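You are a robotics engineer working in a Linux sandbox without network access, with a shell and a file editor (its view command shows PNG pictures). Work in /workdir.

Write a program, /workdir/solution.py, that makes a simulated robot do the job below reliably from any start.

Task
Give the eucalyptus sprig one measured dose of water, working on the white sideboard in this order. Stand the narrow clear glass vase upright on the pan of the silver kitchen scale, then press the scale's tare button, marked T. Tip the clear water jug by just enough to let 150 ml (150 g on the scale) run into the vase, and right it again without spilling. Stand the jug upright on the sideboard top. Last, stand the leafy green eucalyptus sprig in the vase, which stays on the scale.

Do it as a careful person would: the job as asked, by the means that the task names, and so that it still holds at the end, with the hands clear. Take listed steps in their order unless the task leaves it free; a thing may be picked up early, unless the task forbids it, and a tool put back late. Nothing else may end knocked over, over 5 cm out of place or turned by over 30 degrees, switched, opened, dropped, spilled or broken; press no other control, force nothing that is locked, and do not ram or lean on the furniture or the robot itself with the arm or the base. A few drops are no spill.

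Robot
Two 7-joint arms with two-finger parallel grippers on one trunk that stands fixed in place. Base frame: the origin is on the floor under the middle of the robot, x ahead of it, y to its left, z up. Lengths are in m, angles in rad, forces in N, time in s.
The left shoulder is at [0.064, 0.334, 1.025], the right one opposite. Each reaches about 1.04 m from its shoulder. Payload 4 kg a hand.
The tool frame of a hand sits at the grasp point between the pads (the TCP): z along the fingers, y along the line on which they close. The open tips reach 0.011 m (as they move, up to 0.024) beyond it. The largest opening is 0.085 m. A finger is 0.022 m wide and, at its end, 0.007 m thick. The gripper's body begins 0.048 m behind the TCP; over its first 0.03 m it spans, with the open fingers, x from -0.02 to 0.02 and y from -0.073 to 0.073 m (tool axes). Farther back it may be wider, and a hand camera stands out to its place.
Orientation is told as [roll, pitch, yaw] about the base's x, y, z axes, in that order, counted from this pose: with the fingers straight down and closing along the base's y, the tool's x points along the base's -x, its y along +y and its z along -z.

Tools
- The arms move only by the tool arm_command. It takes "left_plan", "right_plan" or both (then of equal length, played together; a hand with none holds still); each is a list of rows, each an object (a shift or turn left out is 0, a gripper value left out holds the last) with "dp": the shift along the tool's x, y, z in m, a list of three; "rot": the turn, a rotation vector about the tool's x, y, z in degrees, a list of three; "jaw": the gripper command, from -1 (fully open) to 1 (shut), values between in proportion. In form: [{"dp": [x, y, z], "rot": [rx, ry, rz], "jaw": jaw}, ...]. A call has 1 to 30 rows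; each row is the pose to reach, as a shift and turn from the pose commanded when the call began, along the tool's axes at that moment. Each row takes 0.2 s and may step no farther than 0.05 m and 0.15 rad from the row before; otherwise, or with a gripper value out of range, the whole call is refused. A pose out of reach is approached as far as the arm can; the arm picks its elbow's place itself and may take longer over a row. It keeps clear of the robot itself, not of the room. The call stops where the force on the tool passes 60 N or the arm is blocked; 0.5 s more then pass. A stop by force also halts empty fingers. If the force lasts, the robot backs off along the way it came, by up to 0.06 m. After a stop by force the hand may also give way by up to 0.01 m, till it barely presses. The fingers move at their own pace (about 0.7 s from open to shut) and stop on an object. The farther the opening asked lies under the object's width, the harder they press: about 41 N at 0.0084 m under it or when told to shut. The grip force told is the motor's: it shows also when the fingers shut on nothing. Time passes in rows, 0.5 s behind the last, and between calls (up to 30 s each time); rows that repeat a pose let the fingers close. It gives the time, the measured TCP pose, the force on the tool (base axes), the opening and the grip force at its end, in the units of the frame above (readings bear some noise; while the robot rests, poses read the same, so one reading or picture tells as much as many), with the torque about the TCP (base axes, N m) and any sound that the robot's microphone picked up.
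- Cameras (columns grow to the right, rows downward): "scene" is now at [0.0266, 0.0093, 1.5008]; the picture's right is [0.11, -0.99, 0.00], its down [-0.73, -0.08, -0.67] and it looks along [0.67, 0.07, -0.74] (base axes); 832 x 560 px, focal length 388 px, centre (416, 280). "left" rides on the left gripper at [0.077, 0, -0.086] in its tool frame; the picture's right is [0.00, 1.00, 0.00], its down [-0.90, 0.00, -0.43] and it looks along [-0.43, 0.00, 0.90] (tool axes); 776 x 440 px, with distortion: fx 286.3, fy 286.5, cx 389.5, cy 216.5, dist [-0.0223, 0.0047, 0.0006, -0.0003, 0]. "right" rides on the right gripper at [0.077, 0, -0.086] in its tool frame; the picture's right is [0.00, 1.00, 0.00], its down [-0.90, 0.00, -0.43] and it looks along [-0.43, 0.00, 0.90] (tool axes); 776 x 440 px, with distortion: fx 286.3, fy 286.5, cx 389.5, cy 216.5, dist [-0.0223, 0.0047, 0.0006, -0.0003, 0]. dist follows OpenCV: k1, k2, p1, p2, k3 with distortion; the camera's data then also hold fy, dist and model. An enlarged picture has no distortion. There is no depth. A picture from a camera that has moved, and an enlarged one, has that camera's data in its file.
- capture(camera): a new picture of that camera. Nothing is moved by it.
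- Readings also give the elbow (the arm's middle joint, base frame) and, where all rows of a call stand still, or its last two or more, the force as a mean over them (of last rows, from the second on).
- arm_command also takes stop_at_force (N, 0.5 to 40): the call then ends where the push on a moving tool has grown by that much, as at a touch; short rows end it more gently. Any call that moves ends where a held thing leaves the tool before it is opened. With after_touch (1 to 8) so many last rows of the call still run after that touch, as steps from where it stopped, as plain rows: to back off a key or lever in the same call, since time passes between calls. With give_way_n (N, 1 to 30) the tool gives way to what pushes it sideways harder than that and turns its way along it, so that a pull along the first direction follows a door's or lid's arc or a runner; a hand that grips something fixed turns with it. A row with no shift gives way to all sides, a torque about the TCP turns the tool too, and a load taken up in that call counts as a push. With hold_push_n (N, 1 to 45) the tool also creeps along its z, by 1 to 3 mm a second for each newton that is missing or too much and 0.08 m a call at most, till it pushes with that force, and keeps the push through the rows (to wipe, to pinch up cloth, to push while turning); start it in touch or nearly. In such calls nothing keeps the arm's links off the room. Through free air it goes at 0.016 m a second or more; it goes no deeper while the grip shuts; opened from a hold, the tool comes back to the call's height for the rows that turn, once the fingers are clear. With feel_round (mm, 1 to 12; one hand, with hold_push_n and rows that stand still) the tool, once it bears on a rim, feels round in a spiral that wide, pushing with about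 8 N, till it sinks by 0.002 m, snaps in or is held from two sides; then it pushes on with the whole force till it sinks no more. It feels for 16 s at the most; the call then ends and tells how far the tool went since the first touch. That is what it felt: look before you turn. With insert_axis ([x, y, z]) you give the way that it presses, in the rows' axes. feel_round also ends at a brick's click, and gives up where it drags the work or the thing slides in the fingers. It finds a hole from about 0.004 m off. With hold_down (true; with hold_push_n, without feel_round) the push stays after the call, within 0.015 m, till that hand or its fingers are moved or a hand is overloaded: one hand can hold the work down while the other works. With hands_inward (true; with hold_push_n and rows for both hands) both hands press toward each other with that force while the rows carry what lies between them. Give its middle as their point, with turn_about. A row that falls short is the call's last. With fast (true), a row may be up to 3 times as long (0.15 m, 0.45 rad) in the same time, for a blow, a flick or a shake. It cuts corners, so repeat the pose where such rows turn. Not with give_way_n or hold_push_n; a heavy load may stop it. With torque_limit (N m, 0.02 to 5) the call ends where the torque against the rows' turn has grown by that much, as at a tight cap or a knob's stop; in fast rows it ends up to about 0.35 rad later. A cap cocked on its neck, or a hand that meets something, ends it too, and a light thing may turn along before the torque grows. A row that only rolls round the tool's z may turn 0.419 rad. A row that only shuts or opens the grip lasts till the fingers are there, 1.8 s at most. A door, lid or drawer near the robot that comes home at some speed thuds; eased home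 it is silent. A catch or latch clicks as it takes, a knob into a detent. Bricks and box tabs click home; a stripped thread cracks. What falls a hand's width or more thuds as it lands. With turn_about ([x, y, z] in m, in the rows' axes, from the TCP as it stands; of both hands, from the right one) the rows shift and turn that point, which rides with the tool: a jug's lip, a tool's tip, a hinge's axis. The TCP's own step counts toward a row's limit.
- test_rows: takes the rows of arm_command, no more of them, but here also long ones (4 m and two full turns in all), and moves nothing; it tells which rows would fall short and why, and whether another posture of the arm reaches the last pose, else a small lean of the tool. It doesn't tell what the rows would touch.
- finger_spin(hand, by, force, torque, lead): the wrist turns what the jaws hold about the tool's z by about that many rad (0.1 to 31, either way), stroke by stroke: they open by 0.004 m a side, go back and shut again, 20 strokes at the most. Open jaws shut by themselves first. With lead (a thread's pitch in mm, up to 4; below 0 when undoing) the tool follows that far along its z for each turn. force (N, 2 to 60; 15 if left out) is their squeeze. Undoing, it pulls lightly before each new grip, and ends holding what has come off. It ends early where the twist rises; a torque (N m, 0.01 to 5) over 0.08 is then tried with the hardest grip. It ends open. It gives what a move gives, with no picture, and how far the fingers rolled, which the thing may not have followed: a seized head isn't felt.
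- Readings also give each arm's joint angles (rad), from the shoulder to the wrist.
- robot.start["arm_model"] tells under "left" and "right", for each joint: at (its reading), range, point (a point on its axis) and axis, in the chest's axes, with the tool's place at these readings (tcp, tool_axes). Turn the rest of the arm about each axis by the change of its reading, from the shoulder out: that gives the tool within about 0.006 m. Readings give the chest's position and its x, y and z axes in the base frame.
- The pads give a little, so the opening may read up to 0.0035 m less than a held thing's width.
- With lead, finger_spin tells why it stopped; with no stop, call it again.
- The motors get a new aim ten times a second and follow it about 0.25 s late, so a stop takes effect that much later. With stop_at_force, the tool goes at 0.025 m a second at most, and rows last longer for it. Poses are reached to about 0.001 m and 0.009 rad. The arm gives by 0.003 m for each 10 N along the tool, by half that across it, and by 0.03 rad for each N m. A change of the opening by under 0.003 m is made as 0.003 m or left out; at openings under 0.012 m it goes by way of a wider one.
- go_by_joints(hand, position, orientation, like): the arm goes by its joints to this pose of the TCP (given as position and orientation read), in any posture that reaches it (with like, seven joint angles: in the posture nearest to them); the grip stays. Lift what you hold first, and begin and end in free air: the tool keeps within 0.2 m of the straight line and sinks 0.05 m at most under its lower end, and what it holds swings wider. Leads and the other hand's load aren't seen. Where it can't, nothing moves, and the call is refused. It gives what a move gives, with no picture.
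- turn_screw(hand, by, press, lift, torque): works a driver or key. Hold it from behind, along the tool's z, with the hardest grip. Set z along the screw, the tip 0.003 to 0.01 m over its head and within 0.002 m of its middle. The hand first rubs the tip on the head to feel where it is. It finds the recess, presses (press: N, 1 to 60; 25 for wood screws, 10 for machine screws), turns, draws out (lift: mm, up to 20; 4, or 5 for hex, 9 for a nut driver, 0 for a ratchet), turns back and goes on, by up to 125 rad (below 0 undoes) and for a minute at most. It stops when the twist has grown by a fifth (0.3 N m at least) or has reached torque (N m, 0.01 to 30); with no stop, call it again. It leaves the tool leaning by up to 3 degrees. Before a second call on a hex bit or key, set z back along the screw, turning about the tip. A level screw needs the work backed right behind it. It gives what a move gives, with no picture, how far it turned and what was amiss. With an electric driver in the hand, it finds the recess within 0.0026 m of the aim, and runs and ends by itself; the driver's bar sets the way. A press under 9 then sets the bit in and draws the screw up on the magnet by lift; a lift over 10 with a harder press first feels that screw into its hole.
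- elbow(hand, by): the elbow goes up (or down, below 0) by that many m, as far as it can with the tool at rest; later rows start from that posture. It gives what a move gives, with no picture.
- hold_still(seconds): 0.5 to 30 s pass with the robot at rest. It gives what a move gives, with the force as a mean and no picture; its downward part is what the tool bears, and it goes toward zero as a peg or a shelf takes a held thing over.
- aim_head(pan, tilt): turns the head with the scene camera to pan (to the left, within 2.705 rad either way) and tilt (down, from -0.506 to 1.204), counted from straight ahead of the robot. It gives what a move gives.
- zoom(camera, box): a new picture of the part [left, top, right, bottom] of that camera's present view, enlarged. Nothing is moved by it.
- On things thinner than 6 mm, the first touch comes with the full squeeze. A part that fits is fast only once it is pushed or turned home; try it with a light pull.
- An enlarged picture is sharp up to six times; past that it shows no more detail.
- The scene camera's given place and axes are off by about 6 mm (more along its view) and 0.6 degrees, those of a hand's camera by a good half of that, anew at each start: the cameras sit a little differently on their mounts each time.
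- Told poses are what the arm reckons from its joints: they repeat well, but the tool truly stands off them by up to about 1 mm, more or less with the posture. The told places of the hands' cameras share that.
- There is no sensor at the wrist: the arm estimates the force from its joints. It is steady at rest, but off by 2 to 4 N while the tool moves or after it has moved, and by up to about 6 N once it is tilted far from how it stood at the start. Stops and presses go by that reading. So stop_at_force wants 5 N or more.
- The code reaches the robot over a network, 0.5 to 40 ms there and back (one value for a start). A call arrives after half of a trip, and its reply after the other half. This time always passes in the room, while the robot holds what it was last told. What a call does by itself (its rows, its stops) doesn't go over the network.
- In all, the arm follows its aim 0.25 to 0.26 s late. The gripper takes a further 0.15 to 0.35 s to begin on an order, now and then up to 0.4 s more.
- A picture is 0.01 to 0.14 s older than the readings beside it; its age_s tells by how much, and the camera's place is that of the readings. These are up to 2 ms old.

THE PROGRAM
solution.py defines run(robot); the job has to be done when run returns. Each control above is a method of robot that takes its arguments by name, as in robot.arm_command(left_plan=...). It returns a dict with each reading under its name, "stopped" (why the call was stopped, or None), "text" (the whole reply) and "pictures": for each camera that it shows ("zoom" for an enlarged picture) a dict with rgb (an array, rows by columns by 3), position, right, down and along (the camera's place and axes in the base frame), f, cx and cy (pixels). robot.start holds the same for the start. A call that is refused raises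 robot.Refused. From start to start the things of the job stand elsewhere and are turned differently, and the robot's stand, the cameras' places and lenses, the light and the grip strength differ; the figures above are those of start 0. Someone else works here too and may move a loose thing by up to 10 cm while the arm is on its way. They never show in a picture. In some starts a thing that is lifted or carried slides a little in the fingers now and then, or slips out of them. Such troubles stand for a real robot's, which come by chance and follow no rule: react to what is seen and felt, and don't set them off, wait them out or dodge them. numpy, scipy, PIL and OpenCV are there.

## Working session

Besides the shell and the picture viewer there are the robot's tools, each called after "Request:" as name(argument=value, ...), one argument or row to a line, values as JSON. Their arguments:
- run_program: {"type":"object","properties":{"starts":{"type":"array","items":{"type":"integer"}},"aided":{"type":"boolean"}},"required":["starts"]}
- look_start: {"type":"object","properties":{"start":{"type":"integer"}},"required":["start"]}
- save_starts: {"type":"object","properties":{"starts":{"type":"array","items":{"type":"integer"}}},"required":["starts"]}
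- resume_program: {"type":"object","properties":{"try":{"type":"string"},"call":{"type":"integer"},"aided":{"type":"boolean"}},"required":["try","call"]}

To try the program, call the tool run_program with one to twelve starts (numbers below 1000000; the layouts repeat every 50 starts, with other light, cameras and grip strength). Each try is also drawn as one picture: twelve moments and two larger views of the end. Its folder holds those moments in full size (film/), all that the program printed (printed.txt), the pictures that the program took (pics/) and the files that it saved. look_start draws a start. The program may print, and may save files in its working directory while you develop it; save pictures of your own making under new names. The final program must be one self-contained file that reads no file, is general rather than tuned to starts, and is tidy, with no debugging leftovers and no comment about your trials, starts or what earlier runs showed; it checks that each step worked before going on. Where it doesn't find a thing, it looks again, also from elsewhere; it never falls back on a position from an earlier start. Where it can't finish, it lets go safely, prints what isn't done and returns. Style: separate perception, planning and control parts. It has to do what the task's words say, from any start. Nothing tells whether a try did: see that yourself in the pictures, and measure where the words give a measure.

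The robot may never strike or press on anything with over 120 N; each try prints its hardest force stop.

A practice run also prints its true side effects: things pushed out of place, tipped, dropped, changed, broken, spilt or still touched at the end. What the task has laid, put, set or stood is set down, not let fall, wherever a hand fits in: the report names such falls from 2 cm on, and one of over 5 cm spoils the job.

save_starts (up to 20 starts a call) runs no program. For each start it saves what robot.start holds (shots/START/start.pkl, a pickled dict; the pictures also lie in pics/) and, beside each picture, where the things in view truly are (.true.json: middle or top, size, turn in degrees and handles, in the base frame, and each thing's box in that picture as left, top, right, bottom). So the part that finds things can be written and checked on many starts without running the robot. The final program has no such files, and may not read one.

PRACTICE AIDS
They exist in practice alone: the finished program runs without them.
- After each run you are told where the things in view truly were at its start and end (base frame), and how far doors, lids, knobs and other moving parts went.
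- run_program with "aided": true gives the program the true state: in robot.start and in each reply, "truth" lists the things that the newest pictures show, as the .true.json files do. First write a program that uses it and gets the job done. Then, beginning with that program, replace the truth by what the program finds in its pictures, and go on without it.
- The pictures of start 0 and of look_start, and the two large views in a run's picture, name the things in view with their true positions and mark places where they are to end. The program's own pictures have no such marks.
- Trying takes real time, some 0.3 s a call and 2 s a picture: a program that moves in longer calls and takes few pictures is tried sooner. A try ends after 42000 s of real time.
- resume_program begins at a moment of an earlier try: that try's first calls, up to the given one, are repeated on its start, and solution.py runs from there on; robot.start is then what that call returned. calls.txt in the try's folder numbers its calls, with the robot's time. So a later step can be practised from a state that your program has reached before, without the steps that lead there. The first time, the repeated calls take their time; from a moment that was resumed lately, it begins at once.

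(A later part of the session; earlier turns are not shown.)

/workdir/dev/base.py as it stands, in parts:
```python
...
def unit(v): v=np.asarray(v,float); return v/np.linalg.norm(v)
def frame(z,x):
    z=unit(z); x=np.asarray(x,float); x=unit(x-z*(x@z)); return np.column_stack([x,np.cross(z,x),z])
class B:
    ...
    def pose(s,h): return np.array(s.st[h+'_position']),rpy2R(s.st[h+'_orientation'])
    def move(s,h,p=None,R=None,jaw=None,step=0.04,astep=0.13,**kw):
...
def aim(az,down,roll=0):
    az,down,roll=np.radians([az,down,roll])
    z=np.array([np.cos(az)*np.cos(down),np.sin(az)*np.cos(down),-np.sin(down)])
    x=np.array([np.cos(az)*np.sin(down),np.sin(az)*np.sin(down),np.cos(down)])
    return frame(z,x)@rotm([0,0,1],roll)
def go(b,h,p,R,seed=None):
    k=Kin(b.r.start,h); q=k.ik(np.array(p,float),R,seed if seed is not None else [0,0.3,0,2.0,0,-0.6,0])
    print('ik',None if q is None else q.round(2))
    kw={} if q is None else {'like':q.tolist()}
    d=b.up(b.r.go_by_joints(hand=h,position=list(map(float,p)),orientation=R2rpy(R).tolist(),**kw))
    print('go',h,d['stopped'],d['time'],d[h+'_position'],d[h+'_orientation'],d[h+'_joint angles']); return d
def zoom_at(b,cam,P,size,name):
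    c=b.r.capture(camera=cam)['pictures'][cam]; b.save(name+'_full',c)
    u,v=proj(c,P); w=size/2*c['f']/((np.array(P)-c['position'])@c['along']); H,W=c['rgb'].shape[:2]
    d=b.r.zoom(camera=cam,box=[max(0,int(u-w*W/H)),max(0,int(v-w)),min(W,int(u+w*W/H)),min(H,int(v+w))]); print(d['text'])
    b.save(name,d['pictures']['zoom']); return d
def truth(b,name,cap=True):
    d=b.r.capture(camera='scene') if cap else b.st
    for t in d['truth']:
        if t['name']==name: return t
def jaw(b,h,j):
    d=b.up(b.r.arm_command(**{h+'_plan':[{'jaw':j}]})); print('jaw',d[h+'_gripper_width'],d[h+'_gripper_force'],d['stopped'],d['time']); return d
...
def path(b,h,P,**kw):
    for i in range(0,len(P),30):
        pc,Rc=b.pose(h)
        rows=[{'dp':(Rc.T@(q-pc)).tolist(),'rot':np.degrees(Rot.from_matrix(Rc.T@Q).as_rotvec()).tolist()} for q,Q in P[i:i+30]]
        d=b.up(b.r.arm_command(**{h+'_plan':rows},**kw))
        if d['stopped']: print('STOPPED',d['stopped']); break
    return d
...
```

```bash
cd /workdir; cat > dev/ik.py <<'E'
import sys; sys.path.insert(0,'/workdir/dev')
from base import *
L1,L2,L3=.4208,.3143,.3095
def postures(p,R,side,W=0,com=None,n=72):
    S=np.array([.06,.33*side,1.025]); z=R[:,2]; Wr=p-L3*z; d=Wr-S; D=np.linalg.norm(d)
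    if D>L1+L2-.008 or D<.26: return None
    d/=D; a=(L1**2-L2**2+D*D)/(2*D); r=np.sqrt(L1**2-a*a)
    up=unit([0,0,1]-d*d[2]); lf=np.cross(up,d); sw=np.linspace(-np.pi,np.pi,n,endpoint=False)
    E=S+a*d+r*(np.cos(sw)[:,None]*up+np.sin(sw)[:,None]*lf)
    u=(E-S)/L1; f=(Wr-E)/L2
    q2=np.arccos(u[:,2]); q6=np.arccos(np.clip(f@z,-1,1))
    h=u*[1,1,0]; h/=np.linalg.norm(h,axis=1)[:,None]
    com=p if com is None else com
    M=9.81*(1.164*(E-S)*1.016+.93*(E+(Wr-E)*.24-S)+.678*(E+(Wr-E)*.866-S)+.678*(Wr+z*.045-S)+.5*(Wr+z*.14-S)+(Wr+z*.22-S))+W*(com-S)
    tau=np.abs((M*h).sum(1)); ok=(q2<2.1)&(q6<1.95)&(np.abs(sw)<1.6)
    return sw,np.where(ok,tau,99),E
def layouts():
    out={}
    for s in sorted(int(x) for x in os.listdir('/workdir/shots')):
        T={}
        for c in ('scene','left','right'):
            for t in json.load(open(f'/workdir/shots/{s}/pics/000_{c}.true.json'))['things']: T[t['name']]=t
        out[s]=T
    return out
def hd(a): a=np.radians(a); return np.array([np.cos(a),np.sin(a),0])
E
python3 - <<'E'
import sys; sys.path.insert(0,'/workdir/dev')
from ik import *
Z=np.array([0,0,1.]); W=14.5
for s,T in layouts().items():
    V=np.array(T['kitchen scale pan']['top']); J=T['water jug']; A=np.array(J['centre'])-.027*hd(J['yaw'])
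    line='%2d V %.2f %.2f '%(s,V[0],V[1])
    for side in (1,-1):
        o=[]
        for az in (-60,-45,-30,-15,0,15,30,45,60):
            hdir=hd(side*(az+90)); p=V+[0,0,.16+.015+.156]+hdir*.11
            r=postures(p,aim(side*az,0),side,W,p+hdir*.02); o.append(99 if r is None else r[1].min())
        line+=' '.join('%2.0f'%x for x in o)+' | '
    o=[]
    for az in (-60,-45,-30,-15,0,15,30,45):
        best=99
        for sd in (1,-1):
            p=A+[0,0,.095]+.048*hd(az+90*sd); r=postures(p,aim(az,35),1,W,A)
            if r is not None: best=min(best,r[1].min())
        o.append(best)
    print(line,'J %.2f %.2f %4.0f'%(A[0],A[1],J['yaw']),' '.join('%2.0f'%x for x in o))
E
```

```text
 0 V 0.83 -0.08 99 38 35 33 30 30 33 99 99 | 41 35 32 30 27 25 25 28 34 |  J 0.78 0.08 -175 29 28 29 29 29 28 30 33
 1 V 0.78 -0.02 37 32 30 28 25 24 26 31 99 | 36 32 29 28 24 23 24 28 34 |  J 0.84 0.21  -80 32 30 30 31 31 30 30 33
 2 V 0.69 -0.08 30 27 26 23 21 21 24 29 99 | 28 24 22 21 18 16 17 20 25 |  J 0.71 0.19  177 22 21 22 22 22 21 22 24
 3 V 0.83 -0.09 99 38 35 33 30 30 33 99 99 | 99 35 32 30 27 25 25 28 34 |  J 0.92 0.13 -176 40 38 38 38 38 37 39 99
 4 V 0.78 0.03 36 31 29 28 24 23 24 28 33 | 37 33 30 28 25 25 27 31 99 |  J 0.83 0.28 -142 31 29 29 30 29 29 29 30
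 5 V 0.73 -0.02 32 29 27 25 22 21 23 27 33 | 32 28 26 25 21 20 21 25 31 |  J 0.69 0.21   -9 20 19 20 20 20 19 19 21
 6 V 0.88 -0.03 99 41 37 35 32 32 34 99 99 | 99 40 36 34 31 30 31 35 99 |  J 0.92 0.14   86 39 37 37 38 37 37 39 99
 7 V 0.77 -0.08 37 33 31 29 26 26 29 34 99 | 35 30 27 26 23 21 22 25 30 |  J 0.84 0.18 -123 33 31 31 32 32 31 32 34
 8 V 0.73 -0.03 33 29 27 25 22 22 24 28 34 | 32 28 26 25 21 20 21 25 30 |  J 0.82 0.17 -158 31 30 30 30 30 29 30 33
 9 V 0.73 -0.05 33 29 27 25 22 22 25 29 99 | 32 27 25 24 21 19 20 24 29 |  J 0.77 0.14   13 27 26 27 27 27 26 27 30
10 V 0.78 -0.17 41 36 35 32 30 31 35 99 99 | 37 31 27 25 24 21 20 22 26 |  J 0.76 0.06  -55 27 27 28 28 27 27 29 32
11 V 0.79 -0.13 41 36 34 31 29 30 33 99 99 | 38 32 28 27 25 22 22 24 29 |  J 0.90 0.09  126 39 37 37 37 37 37 39 99
12 V 0.78 -0.01 37 32 30 28 25 24 25 30 99 | 36 32 29 28 25 23 25 29 99 |  J 0.79 0.18   53 29 27 28 28 28 27 28 30
13 V 0.73 0.00 32 28 26 25 21 20 22 26 32 | 32 28 26 25 21 21 22 26 32 |  J 0.80 0.25  -71 29 27 27 28 28 27 27 29
14 V 0.73 0.02 32 28 26 25 21 20 21 25 31 | 32 28 27 25 22 21 23 27 33 |  J 0.78 0.27  -81 28 26 25 26 26 25 25 27
15 V 0.81 -0.08 41 36 34 31 29 29 31 99 99 | 39 34 30 29 26 24 24 27 33 |  J 0.80 0.19  129 29 28 28 28 29 28 28 30
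16 V 0.82 -0.08 43 37 35 32 30 30 32 99 99 | 41 35 31 30 27 25 25 28 34 |  J 0.74 0.15 -101 24 23 24 24 24 23 24 27
17 V 0.83 -0.02 42 36 33 32 29 28 30 34 99 | 41 36 32 31 28 26 28 31 99 |  J 0.94 0.16  165 99 39 39 39 39 39 40 99
18 V 0.78 -0.06 38 33 31 29 26 26 28 33 99 | 36 31 28 27 24 22 23 26 31 |  J 0.76 0.24  149 26 24 24 25 25 24 24 26
19 V 0.82 -0.13 99 39 36 33 31 32 35 99 99 | 99 35 31 29 27 24 24 26 31 |  J 0.85 0.09  180 34 33 33 33 33 33 34 38
20 V 0.83 0.01 42 36 33 31 28 27 28 32 99 | 42 36 33 32 28 27 29 33 99 |  J 0.80 0.25 -149 29 27 27 28 28 27 27 29
21 V 0.73 0.03 32 28 25 24 21 20 21 25 30 | 33 29 27 25 22 21 24 28 34 |  J 0.76 0.21   68 26 24 24 25 25 24 24 26
22 V 0.74 -0.03 33 29 28 26 23 22 24 29 99 | 33 28 26 25 22 20 22 25 31 |  J 0.86 0.17   46 34 32 32 33 33 32 33 36
23 V 0.83 -0.08 99 38 35 33 30 30 33 99 99 | 41 35 32 30 27 25 26 29 34 |  J 0.77 0.10   36 28 27 28 28 28 27 29 31
24 V 0.78 -0.02 37 32 30 28 25 24 26 30 99 | 36 32 29 28 24 23 24 28 34 |  J 0.86 0.18  145 34 32 32 33 33 32 33 36
25 V 0.81 -0.03 40 35 32 30 27 27 29 33 99 | 39 34 31 30 26 25 26 30 99 |  J 0.86 0.22  -34 34 32 32 33 33 32 32 34
26 V 0.73 -0.07 33 30 28 26 23 23 26 31 99 | 32 27 25 24 20 18 19 23 27 |  J 0.82 0.13  148 31 30 30 31 30 30 31 34
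27 V 0.78 -0.01 37 32 30 28 25 24 26 30 99 | 36 32 29 28 24 23 25 28 35 |  J 0.85 0.19  -22 33 32 31 32 32 31 32 34
28 V 0.80 -0.13 41 36 34 32 30 30 34 99 99 | 38 32 29 27 25 22 22 24 29 |  J 0.88 0.09 -137 37 35 36 36 36 35 37 99
29 V 0.72 -0.03 32 28 26 24 21 21 23 27 34 | 31 27 25 24 20 19 20 24 29 |  J 0.84 0.15  157 32 31 31 32 31 31 32 34
```

```bash
cd /workdir; cat >> dev/base.py <<'E'
def hd(a): a=np.radians(a); return np.array([np.cos(a),np.sin(a),0])
def js(b,tag=''):
    J=truth(b,'water jug',False); A=np.array(J['centre'])-.027*hd(J['yaw'])
    print(tag,'t',b.st['time'],'A',A.round(3),'tilt',J['tilt'],'yaw',J['yaw'],'foot',J['foot_top_z'][0],'w',b.st['left_gripper_width'],b.st['left_gripper_force'],b.st['left_ft_torque'],b.st['left_force']); A[2]=.82; return A,J['yaw']
E
cat dev/base.py - > solution.py <<'E'
def run(robot):
    b=B(robot)
    b.up(robot.aim_head(pan=0.05,tilt=0.65)); b.up(robot.capture(camera='scene'))
    A,yaw=js(b); az0=-5; side=1; pitch=40
    def pinch(A,az,depth=0.004): return A+[0,0,.21-depth]+.047*hd(az+90*side)-.006*hd(az),aim(az,pitch)
    az0=25 if yaw<100 else -10
    if yaw>100: az0=-25
    p,R=pinch(A,az0)
    go(b,'left',p+[0,0,0.07],R); jaw(b,'left',0.2); A,yaw=js(b); p,R=pinch(A,az0)
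    b.move('left',p+[0,0,.04],R); robot.capture(camera='left')
    b.move('left',p,R,step=.01); js(b,'pre'); jaw(b,'left',1); js(b,'grip'); robot.capture(camera='left')
    for k in range(1,4):
        az=az0-np.sign(az0)*20*k
        path(b,'left',[pinch(A,a) for a in np.linspace(az+np.sign(az0)*16,az,5)]); js(b,'az%d'%az)
    for k in range(1,4):
        b.move('left',*pinch(A-[.015*k,0,0],az),step=.005); js(b,'drag')
    b.move('left',*pinch(A-[.03,0,0],az),step=.005); js(b,'back')
    jaw(b,'left',0.2); js(b,'open'); b.move('left',b.pose('left')[0]+[0,0,.06])
    A,yaw=js(b); R=aim(yaw-90,0); H=A+[0,0,.134]+.107*hd(yaw)
    go(b,'left',H-0.11*R[:,2]+[0,0,0.13],R); b.move('left',H-0.1*R[:,2],R,jaw=0); b.move('left',H,R,step=.02); js(b,'pre'); jaw(b,'left',1); js(b,'grip')
    for k in range(1,4):
        b.move('left',H+[-.015*k,0,.002],R,step=.005); js(b,'drag')
    R=aim(yaw-90,0,-5)
    for k in range(4,7):
        b.move('left',H+[-.015*k,0,.006],R,step=.005); js(b,'drag2')
    jaw(b,'left',0); js(b,'open')
E
```

```text
(no output)
```

Request:
run_program(
  starts=[15,12],
  aided=true,
)

```text
start 15: the program crashed; ended at 28 s after 19 calls; force stops 0; side effects: none; picture: runs/009_start15/film.png
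truly, at the start (base frame, m): glass vase middle [0.704, -0.276, 0.9], turned 55.0 degrees; kitchen scale pan top [0.81, -0.08, 0.838], turned -90.0 degrees; kitchen scale tare button middle [0.706, -0.135, 0.839], slid to -0.0 (shut 0.0, open 0.002); water jug middle [0.786, 0.213, 0.925], turned 129.0 degrees; sideboard top top [0.812, -0.2, 0.82], turned -90.0 degrees; eucalyptus sprig middle [0.767, 0.393, 0.828], turned -7.0 degrees
truly, at the end (base frame, m): glass vase middle [0.704, -0.276, 0.9], turned 55.0 degrees; kitchen scale pan top [0.81, -0.08, 0.838], turned -90.0 degrees; kitchen scale tare button middle [0.706, -0.135, 0.839], slid to -0.0 (shut 0.0, open 0.002); water jug middle [0.766, 0.198, 0.925], turned -148.0 degrees; sideboard top top [0.812, -0.2, 0.82], turned -90.0 degrees; eucalyptus sprig middle [0.767, 0.393, 0.828], turned -7.0 degrees; dial middle [0.992, 0.35, 0.868], turned to 0.0 degrees (shut 0.0, open 355.0); kitchen timer middle [0.992, 0.35, 0.837], turned 180.0 degrees; kitchen scale middle [0.792, -0.08, 0.829], turned -90.0 degrees
truly, parts that move: kitchen scale tare button slides from 0 (shut) to 2 (open) mm: -0 at the start, -0 to -0 on the way, -0 at the end; dial turns from 0 (shut) to 355 (open) degrees: 0 at the start, 0 to 0 on the way, 0 at the end
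 0.02]
go left None 9.2 [0.817, 0.2373, 1.0961] [0.002, 0.869, 2.707] [-0.461, 0.782, -0.962, 1.192, 0.588, 0.59, 0.04]
jaw 0.0336 0.2 None 10.8
 t 10.8 A [0.803 0.192 0.925] tilt 0 yaw 129.0 foot 0.82 w 0.0336 0.2 [-0.07, 0.16, -0.09] [1.8, 0.6, -1.3]
pre t 13.1 A [0.803 0.192 0.925] tilt 0 yaw 129.0 foot 0.82 w 0.0336 0.1 [0.17, 0.29, 0.0] [1.6, 0.4, 1.0]
jaw 0.0089 21.3 None 14.6
grip t 14.6 A [0.802 0.191 0.925] tilt 0 yaw 127.0 foot 0.82 w 0.0089 21.3 [-0.16, 0.29, -0.08] [4.2, -1.4, -1.4]
az-5 t 16.2 A [0.799 0.197 0.925] tilt 0 yaw 146.0 foot 0.82 w 0.0092 21.9 [-0.17, 0.26, -0.09] [0.0, 1.9, 0.7]
az15 t 17.7 A [0.801 0.189 0.925] tilt 0 yaw 166.0 foot 0.82 w 0.0089 21.9 [-0.62, 0.83, 0.03] [0.3, 2.0, 0.9]
az35 t 19.3 A [0.802 0.19  0.925] tilt 0 yaw -174.0 foot 0.82 w 0.0089 21.9 [-0.14, 0.09, 0.31] [1.4, -1.3, 0.8]
drag t 20.6 A [0.796 0.193 0.926] tilt 3 yaw -172.0 foot 0.816 w 0.0084 22.0 [0.09, 0.16, 0.64] [6.8, -2.3, 1.4]
drag t 21.9 A [0.788 0.194 0.928] tilt 7 yaw -171.0 foot 0.811 w 0.0084 21.8 [0.32, 0.1, 0.52] [8.3, 1.3, 4.0]
drag t 23.3 A [0.78  0.193 0.928] tilt 11 yaw -171.0 foot 0.807 w 0.0089 21.9 [0.12, 0.05, 0.43] [7.3, 3.7, 5.1]
back t 24.6 A [0.786 0.192 0.928] tilt 8 yaw -172.0 foot 0.811 w 0.0084 21.7 [0.0, 0.33, 0.48] [0.7, -0.8, 9.0]
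jaw 0.0343 0.2 None 26.5
open t 26.5 A [0.787 0.211 0.926] tilt 1 yaw -148.0 foot 0.819 w 0.0343 0.2 [0.33, 0.32, 0.56] [4.2, -1.2, 0.3]
 t 27.6 A [0.789 0.212 0.925] tilt 0 yaw -148.0 foot 0.82 w 0.034 0.1 [0.19, 0.0, 0.21] [0.4, -0.9, -1.1]
ik None
Traceback (most recent call last):
  File "solution.py", line 121, in run
    go(b,'left',H-0.11*R[:,2]+[0,0,0.13],R); b.move('left',H-0.1*R[:,2],R,jaw=0); b.move('left',H,R,step=.02); js(b,'pre'); jaw(b,'left',1); js(b,'grip')
    ~~^^^^^^^^^^^^^^^^^^^^^^^^^^^^^^^^^^^^^
  File "solution.py", line 66, in go
    d=b.up(b.r.go_by_joints(hand=h,position=list(map(float,p)),orientation=R2rpy(R).tolist(),**kw))
           ~~~~~~~~~~~~~~~~^^^^^^^^^^^^^^^^^^^^^^^^^^^^^^^^^^^^^^^^^^^^^^^^^^^^^^^^^^^^^^^^^^^^^^^
Refused: it found no way there; nothing moved

start 12: the program crashed; ended at 28 s after 19 calls; force stops 0; side effects: none; picture: runs/009_start12/film.png
truly, at the start (base frame, m): glass vase middle [0.745, -0.277, 0.9], turned -174.0 degrees; kitchen scale pan top [0.778, -0.005, 0.838], turned -90.0 degrees; kitchen scale tare button middle [0.674, -0.06, 0.839], slid to -0.0 (shut 0.0, open 0.002); water jug middle [0.811, 0.198, 0.925], turned 53.0 degrees; sideboard top top [0.812, -0.2, 0.82], turned -90.0 degrees; eucalyptus sprig middle [0.764, 0.392, 0.828], turned 180.0 degrees
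truly, at the end (base frame, m): glass vase middle [0.745, -0.277, 0.9], turned -174.0 degrees; kitchen scale pan top [0.778, -0.005, 0.838], turned -90.0 degrees; kitchen scale tare button middle [0.674, -0.06, 0.839], slid to -0.0 (shut 0.0, open 0.002); water jug middle [0.792, 0.174, 0.925], turned -6.0 degrees; sideboard top top [0.812, -0.2, 0.82], turned -90.0 degrees; eucalyptus sprig middle [0.764, 0.392, 0.828], turned 180.0 degrees; kitchen scale middle [0.76, -0.005, 0.829], turned -90.0 degrees; dial middle [0.96, 0.425, 0.868], turned to 0.0 degrees (shut 0.0, open 355.0); kitchen timer middle [0.96, 0.425, 0.837], turned 180.0 degrees; glue bottle middle [0.91, -0.175, 0.907], turned -100.0 degrees
truly, parts that move: kitchen scale tare button slides from 0 (shut) to 2 (open) mm: -0 at the start, -0 to -0 on the way, -0 at the end; dial turns from 0 (shut) to 355 (open) degrees: 0 at the start, 0 to 0 on the way, 0 at the end
5 -0.79  1.96]
go left None 9.7 [0.7693, 0.2166, 1.096] [-0.007, 0.871, -2.714] [0.475, 0.59, 0.124, 1.236, -2.377, -0.822, 1.923]
jaw 0.0339 0.0 None 11.2
 t 11.2 A [0.795 0.176 0.925] tilt 0 yaw 53.0 foot 0.82 w 0.0339 0.0 [0.17, 0.14, 0.31] [-0.2, -1.9, 0.7]
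pre t 13.4 A [0.795 0.176 0.925] tilt 0 yaw 53.0 foot 0.82 w 0.0339 0.0 [-0.02, 0.33, 0.39] [1.7, -0.6, 0.5]
jaw 0.008 24.7 None 14.7
grip t 14.7 A [0.791 0.174 0.925] tilt 0 yaw 48.0 foot 0.82 w 0.008 24.7 [-0.15, 0.41, 0.2] [2.4, -3.5, 3.8]
az5 t 16.3 A [0.791 0.178 0.925] tilt 0 yaw 30.0 foot 0.82 w 0.008 24.3 [-0.06, 0.23, 0.36] [0.1, -1.3, 4.5]
az-15 t 17.8 A [0.789 0.176 0.925] tilt 0 yaw 10.0 foot 0.82 w 0.008 24.8 [0.09, -0.19, 0.53] [0.4, -4.0, 4.6]
az-35 t 19.4 A [0.788 0.174 0.925] tilt 0 yaw -10.0 foot 0.82 w 0.008 25.0 [-0.13, 0.67, 0.15] [-2.4, -4.5, 9.2]
drag t 20.5 A [0.785 0.178 0.928] tilt 3 yaw -10.0 foot 0.818 w 0.008 25.1 [-0.27, -0.18, 0.2] [8.6, -3.8, 12.3]
drag t 22.1 A [0.766 0.179 0.928] tilt 3 yaw -10.0 foot 0.819 w 0.008 24.4 [0.08, 0.25, 0.17] [10.1, -3.5, 17.9]
drag t 23.4 A [0.758 0.18  0.932] tilt 6 yaw -10.0 foot 0.818 w 0.008 24.6 [0.0, -0.06, 0.27] [11.6, -0.2, 23.6]
back t 24.7 A [0.762 0.177 0.929] tilt 3 yaw -11.0 foot 0.819 w 0.008 24.6 [0.09, 1.17, 0.0] [8.2, 4.2, 29.4]
jaw 0.0344 0.1 None 26.8
open t 26.8 A [0.765 0.177 0.925] tilt 0 yaw -6.0 foot 0.82 w 0.0344 0.1 [-0.07, 0.09, 0.13] [0.8, -1.2, 0.2]
 t 27.7 A [0.765 0.177 0.925] tilt 0 yaw -6.0 foot 0.82 w 0.0344 0.0 [0.07, 0.11, -0.01] [1.3, -0.6, 0.2]
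ik None
Traceback (most recent call last):
  File "solution.py", line 121, in run
    go(b,'left',H-0.11*R[:,2]+[0,0,0.13],R); b.move('left',H-0.1*R[:,2],R,jaw=0); b.move('left',H,R,step=.02); js(b,'pre'); jaw(b,'left',1); js(b,'grip')
    ~~^^^^^^^^^^^^^^^^^^^^^^^^^^^^^^^^^^^^^
  File "solution.py", line 66, in go
    d=b.up(b.r.go_by_joints(hand=h,position=list(map(float,p)),orientation=R2rpy(R).tolist(),**kw))
           ~~~~~~~~~~~~~~~~^^^^^^^^^^^^^^^^^^^^^^^^^^^^^^^^^^^^^^^^^^^^^^^^^^^^^^^^^^^^^^^^^^^^^^^
Refused: it found no way there; nothing moved
```

```bash
cd /workdir; head -n 12 runs/009*/printed.txt
```

```text
==> runs/009_start12/printed.txt <==
 t 1.2 A [0.795 0.176 0.925] tilt 0 yaw 53.0 foot 0.82 w 0.0851 0.1 [-0.05, 0.0, -0.01] [0.0, 0.2, -0.1]
ik [ 0.53  0.59  0.23  1.24 -2.45 -0.79  1.96]
go left None 9.7 [0.7693, 0.2166, 1.096] [-0.007, 0.871, -2.714] [0.475, 0.59, 0.124, 1.236, -2.377, -0.822, 1.923]
jaw 0.0339 0.0 None 11.2
 t 11.2 A [0.795 0.176 0.925] tilt 0 yaw 53.0 foot 0.82 w 0.0339 0.0 [0.17, 0.14, 0.31] [-0.2, -1.9, 0.7]
pre t 13.4 A [0.795 0.176 0.925] tilt 0 yaw 53.0 foot 0.82 w 0.0339 0.0 [-0.02, 0.33, 0.39] [1.7, -0.6, 0.5]
jaw 0.008 24.7 None 14.7
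grip t 14.7 A [0.791 0.174 0.925] tilt 0 yaw 48.0 foot 0.82 w 0.008 24.7 [-0.15, 0.41, 0.2] [2.4, -3.5, 3.8]
az5 t 16.3 A [0.791 0.178 0.925] tilt 0 yaw 30.0 foot 0.82 w 0.008 24.3 [-0.06, 0.23, 0.36] [0.1, -1.3, 4.5]
az-15 t 17.8 A [0.789 0.176 0.925] tilt 0 yaw 10.0 foot 0.82 w 0.008 24.8 [0.09, -0.19, 0.53] [0.4, -4.0, 4.6]
az-35 t 19.4 A [0.788 0.174 0.925] tilt 0 yaw -10.0 foot 0.82 w 0.008 25.0 [-0.13, 0.67, 0.15] [-2.4, -4.5, 9.2]
drag t 20.5 A [0.785 0.178 0.928] tilt 3 yaw -10.0 foot 0.818 w 0.008 25.1 [-0.27, -0.18, 0.2] [8.6, -3.8, 12.3]

==> runs/009_start15/printed.txt <==
 t 1.2 A [0.803 0.192 0.925] tilt 0 yaw 129.0 foot 0.82 w 0.0852 0.0 [-0.01, 0.0, -0.01] [0.0, 0.0, 0.0]
ik [-0.47  0.79 -0.99  1.2   0.63  0.59  0.02]
go left None 9.2 [0.817, 0.2373, 1.0961] [0.002, 0.869, 2.707] [-0.461, 0.782, -0.962, 1.192, 0.588, 0.59, 0.04]
jaw 0.0336 0.2 None 10.8
 t 10.8 A [0.803 0.192 0.925] tilt 0 yaw 129.0 foot 0.82 w 0.0336 0.2 [-0.07, 0.16, -0.09] [1.8, 0.6, -1.3]
pre t 13.1 A [0.803 0.192 0.925] tilt 0 yaw 129.0 foot 0.82 w 0.0336 0.1 [0.17, 0.29, 0.0] [1.6, 0.4, 1.0]
jaw 0.0089 21.3 None 14.6
grip t 14.6 A [0.802 0.191 0.925] tilt 0 yaw 127.0 foot 0.82 w 0.0089 21.3 [-0.16, 0.29, -0.08] [4.2, -1.4, -1.4]
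az-5 t 16.2 A [0.799 0.197 0.925] tilt 0 yaw 146.0 foot 0.82 w 0.0092 21.9 [-0.17, 0.26, -0.09] [0.0, 1.9, 0.7]
az15 t 17.7 A [0.801 0.189 0.925] tilt 0 yaw 166.0 foot 0.82 w 0.0089 21.9 [-0.62, 0.83, 0.03] [0.3, 2.0, 0.9]
az35 t 19.3 A [0.802 0.19  0.925] tilt 0 yaw -174.0 foot 0.82 w 0.0089 21.9 [-0.14, 0.09, 0.31] [1.4, -1.3, 0.8]
drag t 20.6 A [0.796 0.193 0.926] tilt 3 yaw -172.0 foot 0.816 w 0.0084 22.0 [0.09, 0.16, 0.64] [6.8, -2.3, 1.4]
```

```bash
cd /workdir; cat dev/base.py - > solution.py <<'E'
def run(robot):
    b=B(robot)
    b.up(robot.aim_head(pan=0.05,tilt=0.65)); b.up(robot.capture(camera='scene'))
    A,yaw=js(b); off=90 if 0<yaw<135 else 180
    def grip(A,yaw,up=0,depth=0.004):
        R=aim(yaw-off,0); return A+[0,0,.134+up]+.107*hd(yaw)-depth*R[:,2],R
    H,R=grip(A,yaw)
    go(b,'left',H-0.11*R[:,2]+[0,0,0.13],R); b.move('left',H-0.06*R[:,2],R,jaw=0); A,yaw=js(b); H,R=grip(A,yaw); b.move('left',H,R,step=.02); js(b,'pre'); jaw(b,'left',1); js(b,'grip')
    for k in range(1,4):
        b.move('left',*grip(A-[.015*k,0,0],yaw,.002),step=.005); js(b,'drag')
    for k in range(1,4):
        b.move('left',*grip(A-[.045+.015*k,0,0],yaw-(10*k if off==180 else 0),.003),step=.005,astep=.05); js(b,'drag2')
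    jaw(b,'left',0); js(b,'open')
E
```

```text
(no output)
```

Request:
run_program(
  starts=[56,3,15,28],
  aided=true,
)

```text
start 56: the program ran to its end; ended at 22 s after 13 calls; force stops 0; side effects: none; picture: runs/010_start56/film.png
truly, at the start (base frame, m): glass vase middle [0.725, -0.195, 0.9], turned 154.0 degrees; kitchen scale pan top [0.878, -0.03, 0.838], turned -90.0 degrees; kitchen scale tare button middle [0.774, -0.085, 0.839], slid to -0.0 (shut 0.0, open 0.002); water jug middle [0.917, 0.163, 0.925], turned 86.0 degrees; sideboard top top [0.862, -0.15, 0.82], turned -90.0 degrees; eucalyptus sprig middle [0.799, 0.436, 0.828], turned -6.0 degrees
truly, at the end (base frame, m): glass vase middle [0.725, -0.195, 0.9], turned 154.0 degrees; kitchen scale pan top [0.878, -0.03, 0.838], turned -90.0 degrees; kitchen scale tare button middle [0.774, -0.085, 0.839], slid to -0.0 (shut 0.0, open 0.002); water jug middle [0.865, 0.171, 0.925], turned 114.0 degrees; sideboard top top [0.862, -0.15, 0.82], turned -90.0 degrees; eucalyptus sprig middle [0.799, 0.436, 0.828], turned -6.0 degrees; dial middle [1.06, 0.4, 0.868], turned to 0.0 degrees (shut 0.0, open 355.0); kitchen scale middle [0.86, -0.03, 0.829], turned -90.0 degrees; kitchen timer middle [1.06, 0.4, 0.837], turned 180.0 degrees
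truly, parts that move: kitchen scale tare button slides from 0 (shut) to 2 (open) mm: -0 at the start, -0 to -0 on the way, -0 at the end; dial turns from 0 (shut) to 355 (open) degrees: 0 at the start, 0 to 0 on the way, 0 at the end
 t 1.2 A [0.915 0.136 0.925] tilt 0 yaw 86.0 foot 0.82 w 0.0851 0.0 [0.0, 0.04, 0.03] [0.2, 0.1, -0.1]
ik [ 0.12  0.7  -0.02  1.86 -0.07 -0.99  0.05]
go left None 9.8 [0.8089, 0.2512, 1.0838] [3.032, 1.57, -0.182] [0.106, 0.703, -0.028, 1.859, -0.065, -0.997, 0.052]
 t 11.2 A [0.915 0.136 0.925] tilt 0 yaw 86.0 foot 0.82 w 0.042 0.1 [0.23, -0.3, -0.16] [0.3, 1.2, -0.3]
pre t 12.3 A [0.915 0.136 0.925] tilt 0 yaw 86.0 foot 0.82 w 0.042 0.1 [0.13, -0.08, -0.14] [1.4, 2.0, 0.8]
jaw 0.0157 25.4 None 13.6
grip t 13.6 A [0.915 0.136 0.925] tilt 0 yaw 86.0 foot 0.82 w 0.0157 25.4 [-0.2, 0.15, -0.3] [0.5, 1.4, 2.5]
drag t 14.9 A [0.91  0.138 0.925] tilt 0 yaw 92.0 foot 0.82 w 0.0157 25.8 [-0.12, -0.11, 0.01] [2.4, 2.8, -0.6]
drag t 16.0 A [0.905 0.137 0.926] tilt 1 yaw 96.0 foot 0.82 w 0.0151 26.2 [-0.19, -0.33, -0.12] [2.5, 4.6, -0.3]
drag t 17.4 A [0.894 0.136 0.925] tilt 0 yaw 99.0 foot 0.82 w 0.0157 26.0 [-0.06, -0.29, 0.25] [3.4, 2.8, -0.2]
drag2 t 18.5 A [0.889 0.139 0.926] tilt 0 yaw 104.0 foot 0.82 w 0.0165 25.5 [-0.08, -0.5, 0.01] [4.5, 2.9, -2.5]
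drag2 t 19.8 A [0.881 0.142 0.926] tilt 0 yaw 108.0 foot 0.82 w 0.0171 25.9 [-0.11, -0.06, 0.04] [3.9, 1.0, -1.5]
drag2 t 20.9 A [0.875 0.145 0.926] tilt 1 yaw 112.0 foot 0.819 w 0.0176 26.1 [0.01, -0.18, 0.06] [2.6, 2.7, -0.8]
jaw 0.0431 0.0 None 22.1
open t 22.1 A [0.876 0.146 0.925] tilt 0 yaw 114.0 foot 0.82 w 0.0431 0.0 [0.23, -0.09, -0.2] [0.3, 1.9, 0.2]

start 3: the program ran to its end; ended at 25 s after 13 calls; force stops 0; side effects: none; picture: runs/010_start3/film.png
truly, at the start (base frame, m): glass vase middle [0.771, -0.284, 0.9], turned -54.0 degrees; kitchen scale pan top [0.828, -0.085, 0.838], turned -90.0 degrees; kitchen scale tare button middle [0.724, -0.14, 0.839], slid to -0.0 (shut 0.0, open 0.002); water jug middle [0.891, 0.129, 0.925], turned -176.0 degrees; sideboard top top [0.862, -0.25, 0.82], turned -90.0 degrees; eucalyptus sprig middle [0.804, 0.279, 0.828], turned 169.0 degrees
truly, at the end (base frame, m): glass vase middle [0.771, -0.284, 0.9], turned -54.0 degrees; kitchen scale pan top [0.828, -0.085, 0.838], turned -90.0 degrees; kitchen scale tare button middle [0.724, -0.14, 0.839], slid to -0.0 (shut 0.0, open 0.002); water jug middle [0.804, 0.145, 0.925], turned 156.0 degrees; sideboard top top [0.862, -0.25, 0.82], turned -90.0 degrees; eucalyptus sprig middle [0.804, 0.279, 0.828], turned 169.0 degrees; kitchen scale middle [0.81, -0.085, 0.829], turned -90.0 degrees; dial middle [1.01, 0.345, 0.868], turned to 0.0 degrees (shut 0.0, open 355.0); kitchen timer middle [1.01, 0.345, 0.837], turned 180.0 degrees
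truly, parts that move: kitchen scale tare button slides from 0 (shut) to 2 (open) mm: -0 at the start, -0 to -0 on the way, -0 at the end; dial turns from 0 (shut) to 355 (open) degrees: 0 at the start, 0 to 0 on the way, 0 at the end
 t 1.1 A [0.918 0.131 0.925] tilt 0 yaw -176.0 foot 0.82 w 0.0851 0.0 [0.01, 0.01, -0.01] [0.1, -0.2, 0.0]
ik [ 0.61  0.65 -0.02  1.99 -0.75 -1.2   0.34]
go left None 10.4 [0.6979, 0.1153, 1.0833] [-1.885, 1.569, 1.328] [0.593, 0.653, -0.038, 1.991, -0.754, -1.211, 0.354]
 t 12.2 A [0.918 0.131 0.925] tilt 0 yaw -176.0 foot 0.82 w 0.0424 0.0 [-0.03, -0.1, 0.49] [1.3, -2.3, 0.3]
pre t 13.7 A [0.918 0.131 0.925] tilt 0 yaw -176.0 foot 0.82 w 0.0424 0.0 [0.09, -0.18, 0.8] [1.7, -3.9, -0.9]
jaw 0.0203 35.7 None 15.0
grip t 15.0 A [0.918 0.131 0.925] tilt 0 yaw -176.0 foot 0.82 w 0.0203 35.7 [0.17, 0.04, 0.77] [2.1, -3.5, -1.0]
drag t 16.3 A [0.904 0.131 0.925] tilt 0 yaw -176.0 foot 0.82 w 0.0203 36.3 [0.17, 0.08, 0.54] [6.8, -2.1, -1.0]
drag t 17.6 A [0.888 0.131 0.925] tilt 0 yaw -176.0 foot 0.82 w 0.0203 35.9 [0.05, -0.16, 0.46] [4.7, -2.0, -4.9]
drag t 18.7 A [0.872 0.13  0.926] tilt 1 yaw -176.0 foot 0.82 w 0.0203 35.7 [0.09, 0.13, 0.45] [3.6, -1.3, -9.1]
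drag2 t 20.2 A [0.859 0.13  0.926] tilt 1 yaw 174.0 foot 0.82 w 0.0203 36.1 [0.13, -0.24, 0.63] [4.5, -2.8, -6.4]
drag2 t 21.7 A [0.842 0.133 0.926] tilt 1 yaw 165.0 foot 0.82 w 0.0208 35.5 [0.11, -0.47, 0.49] [3.5, -3.4, -7.4]
drag2 t 23.0 A [0.83  0.134 0.925] tilt 0 yaw 156.0 foot 0.82 w 0.0208 35.6 [0.3, -0.2, 0.31] [2.7, -2.0, -7.8]
jaw 0.0424 0.0 None 25.1
open t 25.1 A [0.829 0.134 0.925] tilt 0 yaw 156.0 foot 0.82 w 0.0424 0.0 [0.12, -0.2, 0.21] [1.5, -1.9, -0.9]

start 15: the program ran to its end; ended at 24 s after 13 calls; force stops 0; side effects: none; picture: runs/010_start15/film.png
truly, at the start (base frame, m): glass vase middle [0.704, -0.276, 0.9], turned 55.0 degrees; kitchen scale pan top [0.81, -0.08, 0.838], turned -90.0 degrees; kitchen scale tare button middle [0.706, -0.135, 0.839], slid to -0.0 (shut 0.0, open 0.002); water jug middle [0.786, 0.213, 0.925], turned 129.0 degrees; sideboard top top [0.812, -0.2, 0.82], turned -90.0 degrees; eucalyptus sprig middle [0.767, 0.393, 0.828], turned -7.0 degrees
truly, at the end (base frame, m): glass vase middle [0.704, -0.276, 0.9], turned 55.0 degrees; kitchen scale pan top [0.81, -0.08, 0.838], turned -90.0 degrees; kitchen scale tare button middle [0.706, -0.135, 0.839], slid to -0.0 (shut 0.0, open 0.002); water jug middle [0.711, 0.229, 0.925], turned 144.0 degrees; sideboard top top [0.812, -0.2, 0.82], turned -90.0 degrees; eucalyptus sprig middle [0.767, 0.393, 0.828], turned -7.0 degrees; dial middle [0.992, 0.35, 0.868], turned to 0.0 degrees (shut 0.0, open 355.0); kitchen timer middle [0.992, 0.35, 0.837], turned 180.0 degrees; kitchen scale middle [0.792, -0.08, 0.829], turned -90.0 degrees
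truly, parts that move: kitchen scale tare button slides from 0 (shut) to 2 (open) mm: -0 at the start, -0 to -0 on the way, -0 at the end; dial turns from 0 (shut) to 355 (open) degrees: 0 at the start, 0 to 0 on the way, 0 at the end
 t 1.2 A [0.803 0.192 0.925] tilt 0 yaw 129.0 foot 0.82 w 0.0852 0.0 [0.0, 0.0, 0.0] [0.0, 0.0, 0.0]
ik [ 0.81  0.74  0.1   1.76 -1.49 -1.42  0.63]
go left None 11.1 [0.6465, 0.2033, 1.0839] [-0.051, 1.569, -2.515] [0.826, 0.737, 0.122, 1.766, -1.494, -1.407, 0.63]
 t 13.0 A [0.803 0.192 0.925] tilt 0 yaw 129.0 foot 0.82 w 0.0428 0.1 [0.23, -0.09, 0.23] [2.2, -0.7, -2.4]
pre t 14.2 A [0.803 0.192 0.925] tilt 0 yaw 129.0 foot 0.82 w 0.0428 0.0 [0.24, -0.08, 0.72] [5.3, -2.1, -2.2]
jaw 0.0156 21.4 None 16.0
grip t 16.0 A [0.803 0.193 0.925] tilt 0 yaw 129.0 foot 0.82 w 0.0156 21.4 [-0.07, -0.01, 0.6] [4.1, -4.4, -0.5]
drag t 17.1 A [0.793 0.198 0.925] tilt 0 yaw 132.0 foot 0.82 w 0.0156 22.0 [0.17, -0.35, 0.67] [7.8, -1.9, -4.6]
drag t 18.5 A [0.783 0.201 0.925] tilt 0 yaw 136.0 foot 0.82 w 0.0156 21.5 [0.25, -0.47, 0.65] [5.9, -3.3, -7.9]
drag t 19.6 A [0.772 0.206 0.925] tilt 0 yaw 139.0 foot 0.82 w 0.0151 22.1 [-0.05, -0.08, 0.74] [6.1, -3.1, -5.5]
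drag2 t 21.0 A [0.758 0.209 0.925] tilt 0 yaw 140.0 foot 0.82 w 0.0151 22.8 [0.01, -0.4, 1.03] [7.8, -1.8, -5.3]
drag2 t 22.1 A [0.745 0.21  0.925] tilt 0 yaw 142.0 foot 0.82 w 0.0156 22.0 [0.23, -0.28, 1.21] [8.1, -3.4, -5.8]
drag2 t 23.4 A [0.733 0.213 0.925] tilt 0 yaw 144.0 foot 0.82 w 0.0161 21.9 [0.14, -0.3, 0.85] [7.8, -1.0, -4.7]
jaw 0.0428 0.1 None 24.5
open t 24.5 A [0.733 0.213 0.925] tilt 0 yaw 144.0 foot 0.82 w 0.0428 0.1 [0.38, 0.03, 0.74] [7.1, -0.3, -1.9]

start 28: the program crashed; ended at 1 s after 3 calls; force stops 0; side effects: none; picture: runs/010_start28/film.png
truly, at the start (base frame, m): glass vase middle [0.738, -0.304, 0.9], turned 29.0 degrees; kitchen scale pan top [0.796, -0.13, 0.838], turned -90.0 degrees; kitchen scale tare button middle [0.692, -0.185, 0.839], slid to -0.0 (shut 0.0, open 0.002); water jug middle [0.861, 0.072, 0.925], turned -137.0 degrees; sideboard top top [0.862, -0.25, 0.82], turned -90.0 degrees; eucalyptus sprig middle [0.773, 0.235, 0.828], turned -178.0 degrees
truly, at the end (base frame, m): glass vase middle [0.738, -0.304, 0.9], turned 29.0 degrees; kitchen scale pan top [0.796, -0.13, 0.838], turned -90.0 degrees; kitchen scale tare button middle [0.692, -0.185, 0.839], slid to -0.0 (shut 0.0, open 0.002); water jug middle [0.861, 0.072, 0.925], turned -137.0 degrees; sideboard top top [0.862, -0.25, 0.82], turned -90.0 degrees; eucalyptus sprig middle [0.773, 0.235, 0.828], turned -178.0 degrees
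truly, parts that move: kitchen scale tare button slides from 0 (shut) to 2 (open) mm: -0 at the start, -0 to -0 on the way, -0 at the end
 t 1.2 A [0.881 0.09  0.925] tilt 0 yaw -137.0 foot 0.82 w 0.0852 0.0 [0.0, 0.0, 0.01] [0.0, 0.0, 0.0]
ik None
Traceback (most recent call last):
  File "solution.py", line 109, in run
    go(b,'left',H-0.11*R[:,2]+[0,0,0.13],R); b.move('left',H-0.06*R[:,2],R,jaw=0); A,yaw=js(b); H,R=grip(A,yaw); b.move('left',H,R,step=.02); js(b,'pre'); jaw(b,'left',1); js(b,'grip')
    ~~^^^^^^^^^^^^^^^^^^^^^^^^^^^^^^^^^^^^^
  File "solution.py", line 66, in go
    d=b.up(b.r.go_by_joints(hand=h,position=list(map(float,p)),orientation=R2rpy(R).tolist(),**kw))
           ~~~~~~~~~~~~~~~~^^^^^^^^^^^^^^^^^^^^^^^^^^^^^^^^^^^^^^^^^^^^^^^^^^^^^^^^^^^^^^^^^^^^^^^
Refused: it found no way there; nothing moved
```

```bash
cd /workdir; cat dev/base.py - > solution.py <<'E'
def run(robot):
    b=B(robot)
    b.up(robot.aim_head(pan=0.05,tilt=0.65)); b.up(robot.capture(camera='scene'))
    def st(tag):
        S=truth(b,'eucalyptus sprig',False); print(tag,b.st['time'],S['centre'],S['yaw'],S['tilt'],S['foot_top_z'],'w',b.st['left_gripper_width'],b.st['left_gripper_force'],b.st['left_force'],b.st['left_position']); return S
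    S=st('0'); c=np.array(S['centre']); y=S['yaw']
    G=c+.055*hd(y)+.0055*hd(y+90); G[2]=.82
    R=frame([0,0,-1],hd(y+14))
    go(b,'left',G+[0,0,.2],R,[0,.6,0,1.2,0,1.2,0]); jaw(b,'left',-0.6)
    b.move('left',G+[0,0,.06],R); zoom_at(b,'left',G,.12,'a')
    b.move('left',G+[0,0,.0255],R,step=.01); st('down'); zoom_at(b,'left',G,.1,'b')
    for w in (.05,.04,.03,.02,.012,.006,0.0):
        jaw(b,'left',1-2*w/.085); st('w%.3f'%w)
        if b.st['left_gripper_force']>8: break
    zoom_at(b,'left',G,.1,'c')
    b.move('left',G+[0,0,.08],R,step=.01); st('up'); zoom_at(b,'left',G+[0,0,.06],.12,'d')
    b.move('left',G+[0,0,.3],R); st('up')
    go(b,'left',[.7,.3,1.15],aim(0,0)); st('turned'); zoom_at(b,'scene',[.72,.3,1.1],.3,'e');robot.capture(camera='left')
E
```

```text
(no output)
```

Request:
run_program(
  starts=[26,1],
  aided=true,
)

```text
start 26: the program crashed; ended at 1 s after 3 calls; force stops 0; side effects: none; picture: runs/011_start26/film.png
truly, at the start (base frame, m): glass vase middle [0.596, -0.296, 0.9], turned -129.0 degrees; kitchen scale pan top [0.728, -0.071, 0.838], turned -90.0 degrees; kitchen scale tare button middle [0.624, -0.126, 0.839], slid to -0.0 (shut 0.0, open 0.002); water jug middle [0.797, 0.148, 0.925], turned 148.0 degrees; sideboard top top [0.762, -0.25, 0.82], turned -90.0 degrees; eucalyptus sprig middle [0.682, 0.359, 0.828], turned 3.0 degrees
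truly, at the end (base frame, m): glass vase middle [0.596, -0.296, 0.9], turned -129.0 degrees; kitchen scale pan top [0.728, -0.071, 0.838], turned -90.0 degrees; kitchen scale tare button middle [0.624, -0.126, 0.839], slid to -0.0 (shut 0.0, open 0.002); water jug middle [0.797, 0.148, 0.925], turned 148.0 degrees; sideboard top top [0.762, -0.25, 0.82], turned -90.0 degrees; eucalyptus sprig middle [0.682, 0.359, 0.828], turned 3.0 degrees
truly, parts that move: kitchen scale tare button slides from 0 (shut) to 2 (open) mm: -0 at the start, -0 to -0 on the way, -0 at the end
0 1.2 [0.682, 0.359, 0.828] 3.0 0 [0.819, 0.836] w 0.0852 0.1 [-0.2, 0.1, 0.0] [0.3695, 0.0717, 1.1914]
ik None
Traceback (most recent call last):
  File "solution.py", line 110, in run
    go(b,'left',G+[0,0,.2],R,[0,.6,0,1.2,0,1.2,0]); jaw(b,'left',-0.6)
    ~~^^^^^^^^^^^^^^^^^^^^^^^^^^^^^^^^^^^^^^^^^^^^
  File "solution.py", line 66, in go
    d=b.up(b.r.go_by_joints(hand=h,position=list(map(float,p)),orientation=R2rpy(R).tolist(),**kw))
           ~~~~~~~~~~~~~~~~^^^^^^^^^^^^^^^^^^^^^^^^^^^^^^^^^^^^^^^^^^^^^^^^^^^^^^^^^^^^^^^^^^^^^^^
Refused: it found no way there; nothing moved

start 1: the program crashed; ended at 25 s after 20 calls; force stops 0; side effects: sprig is still touched; picture: runs/011_start1/film.png
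truly, at the start (base frame, m): glass vase middle [0.735, -0.222, 0.9], turned -7.0 degrees; kitchen scale pan top [0.778, -0.022, 0.838], turned -90.0 degrees; kitchen scale tare button middle [0.674, -0.077, 0.839], slid to -0.0 (shut 0.0, open 0.002); water jug middle [0.84, 0.18, 0.925], turned -80.0 degrees; sideboard top top [0.812, -0.2, 0.82], turned -90.0 degrees; eucalyptus sprig middle [0.695, 0.319, 0.828], turned 85.0 degrees
truly, at the end (base frame, m): glass vase middle [0.735, -0.222, 0.9], turned -7.0 degrees; kitchen scale pan top [0.778, -0.022, 0.838], turned -90.0 degrees; kitchen scale tare button middle [0.674, -0.077, 0.839], slid to -0.0 (shut 0.0, open 0.002); water jug middle [0.84, 0.18, 0.925], turned -80.0 degrees; sideboard top top [0.812, -0.2, 0.82], turned -90.0 degrees; eucalyptus sprig middle [0.693, 0.319, 1.066], turned 86.0 degrees; dial middle [0.96, 0.408, 0.868], turned to 0.0 degrees (shut 0.0, open 355.0); kitchen timer middle [0.96, 0.408, 0.837], turned -180.0 degrees
truly, parts that move: kitchen scale tare button slides from 0 (shut) to 2 (open) mm: -0 at the start, -0 to -0 on the way, -0 at the end; dial turns from 0 (shut) to 355 (open) degrees: 0 at the start, 0 to 0 on the way, 0 at the end; left sideboard door turns from 0 (shut) to 108 (open) degrees: 0 at the start, 0 to 0 on the way, 0 at the end
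0 1.2 [0.695, 0.319, 0.828] 85.0 0 [0.819, 0.836] w 0.0851 0.1 [0.1, -0.1, -0.2] [0.3536, 0.1289, 1.1908]
ik [ 0.03  0.88  0.37  0.59 -0.29  1.7  -1.55]
go left None 13.6 [0.6939, 0.3745, 1.0199] [-0.001, 0.002, -1.416] [0.035, 0.881, 0.389, 0.592, -0.298, 1.702, -1.546]
jaw 0.0685 0.0 None 14.9
2.10 times; it has an f, cx and cy of its own
down 17.5 [0.695, 0.319, 0.828] 85.0 0 [0.819, 0.836] w 0.0685 0.1 [0.1, 0.8, -0.9] [0.6937, 0.3744, 0.8448]
2.02 times; it has an f, cx and cy of its own
jaw 0.0506 0.1 None 18.7
w0.050 18.7 [0.695, 0.319, 0.828] 85.0 0 [0.819, 0.836] w 0.0506 0.1 [0.4, 0.4, -1.1] [0.6939, 0.3743, 0.8451]
jaw 0.0483 1.3 stopped in row 1 (left hand): the held thing left the tool; the commanded pose is now the measured one 20.7
w0.040 20.7 [0.694, 0.318, 0.828] 86.0 0 [0.819, 0.836] w 0.0483 1.3 [0.1, 0.4, -1.1] [0.6938, 0.3743, 0.8453]
jaw 0.0416 40.2 None 21.6
w0.030 21.6 [0.694, 0.318, 0.828] 86.0 0 [0.819, 0.836] w 0.0416 40.2 [0.1, 0.5, -0.3] [0.6938, 0.3743, 0.8455]
2.03 times; it has an f, cx and cy of its own
up 23.3 [0.694, 0.319, 0.881] 86.0 0 [0.873, 0.89] w 0.0416 40.3 [0.6, -0.1, -2.4] [0.6945, 0.3745, 0.8992]
1.61 times; it has an f, cx and cy of its own
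up 25.3 [0.693, 0.319, 1.066] 86.0 0 [1.057, 1.075] w 0.0416 40.6 [1.0, -0.9, -1.1] [0.6937, 0.3752, 1.0839]
ik [ 0.09  0.39  0.    2.17 -0.1  -1.    0.06]
Traceback (most recent call last):
  File "solution.py", line 119, in run
    go(b,'left',[.7,.3,1.15],aim(0,0)); st('turned'); zoom_at(b,'scene',[.72,.3,1.1],.3,'e');robot.capture(camera='left')
    ~~^^^^^^^^^^^^^^^^^^^^^^^^^^^^^^^^
  File "solution.py", line 66, in go
    d=b.up(b.r.go_by_joints(hand=h,position=list(map(float,p)),orientation=R2rpy(R).tolist(),**kw))
           ~~~~~~~~~~~~~~~~^^^^^^^^^^^^^^^^^^^^^^^^^^^^^^^^^^^^^^^^^^^^^^^^^^^^^^^^^^^^^^^^^^^^^^^
Refused: it found no way there; nothing moved
```

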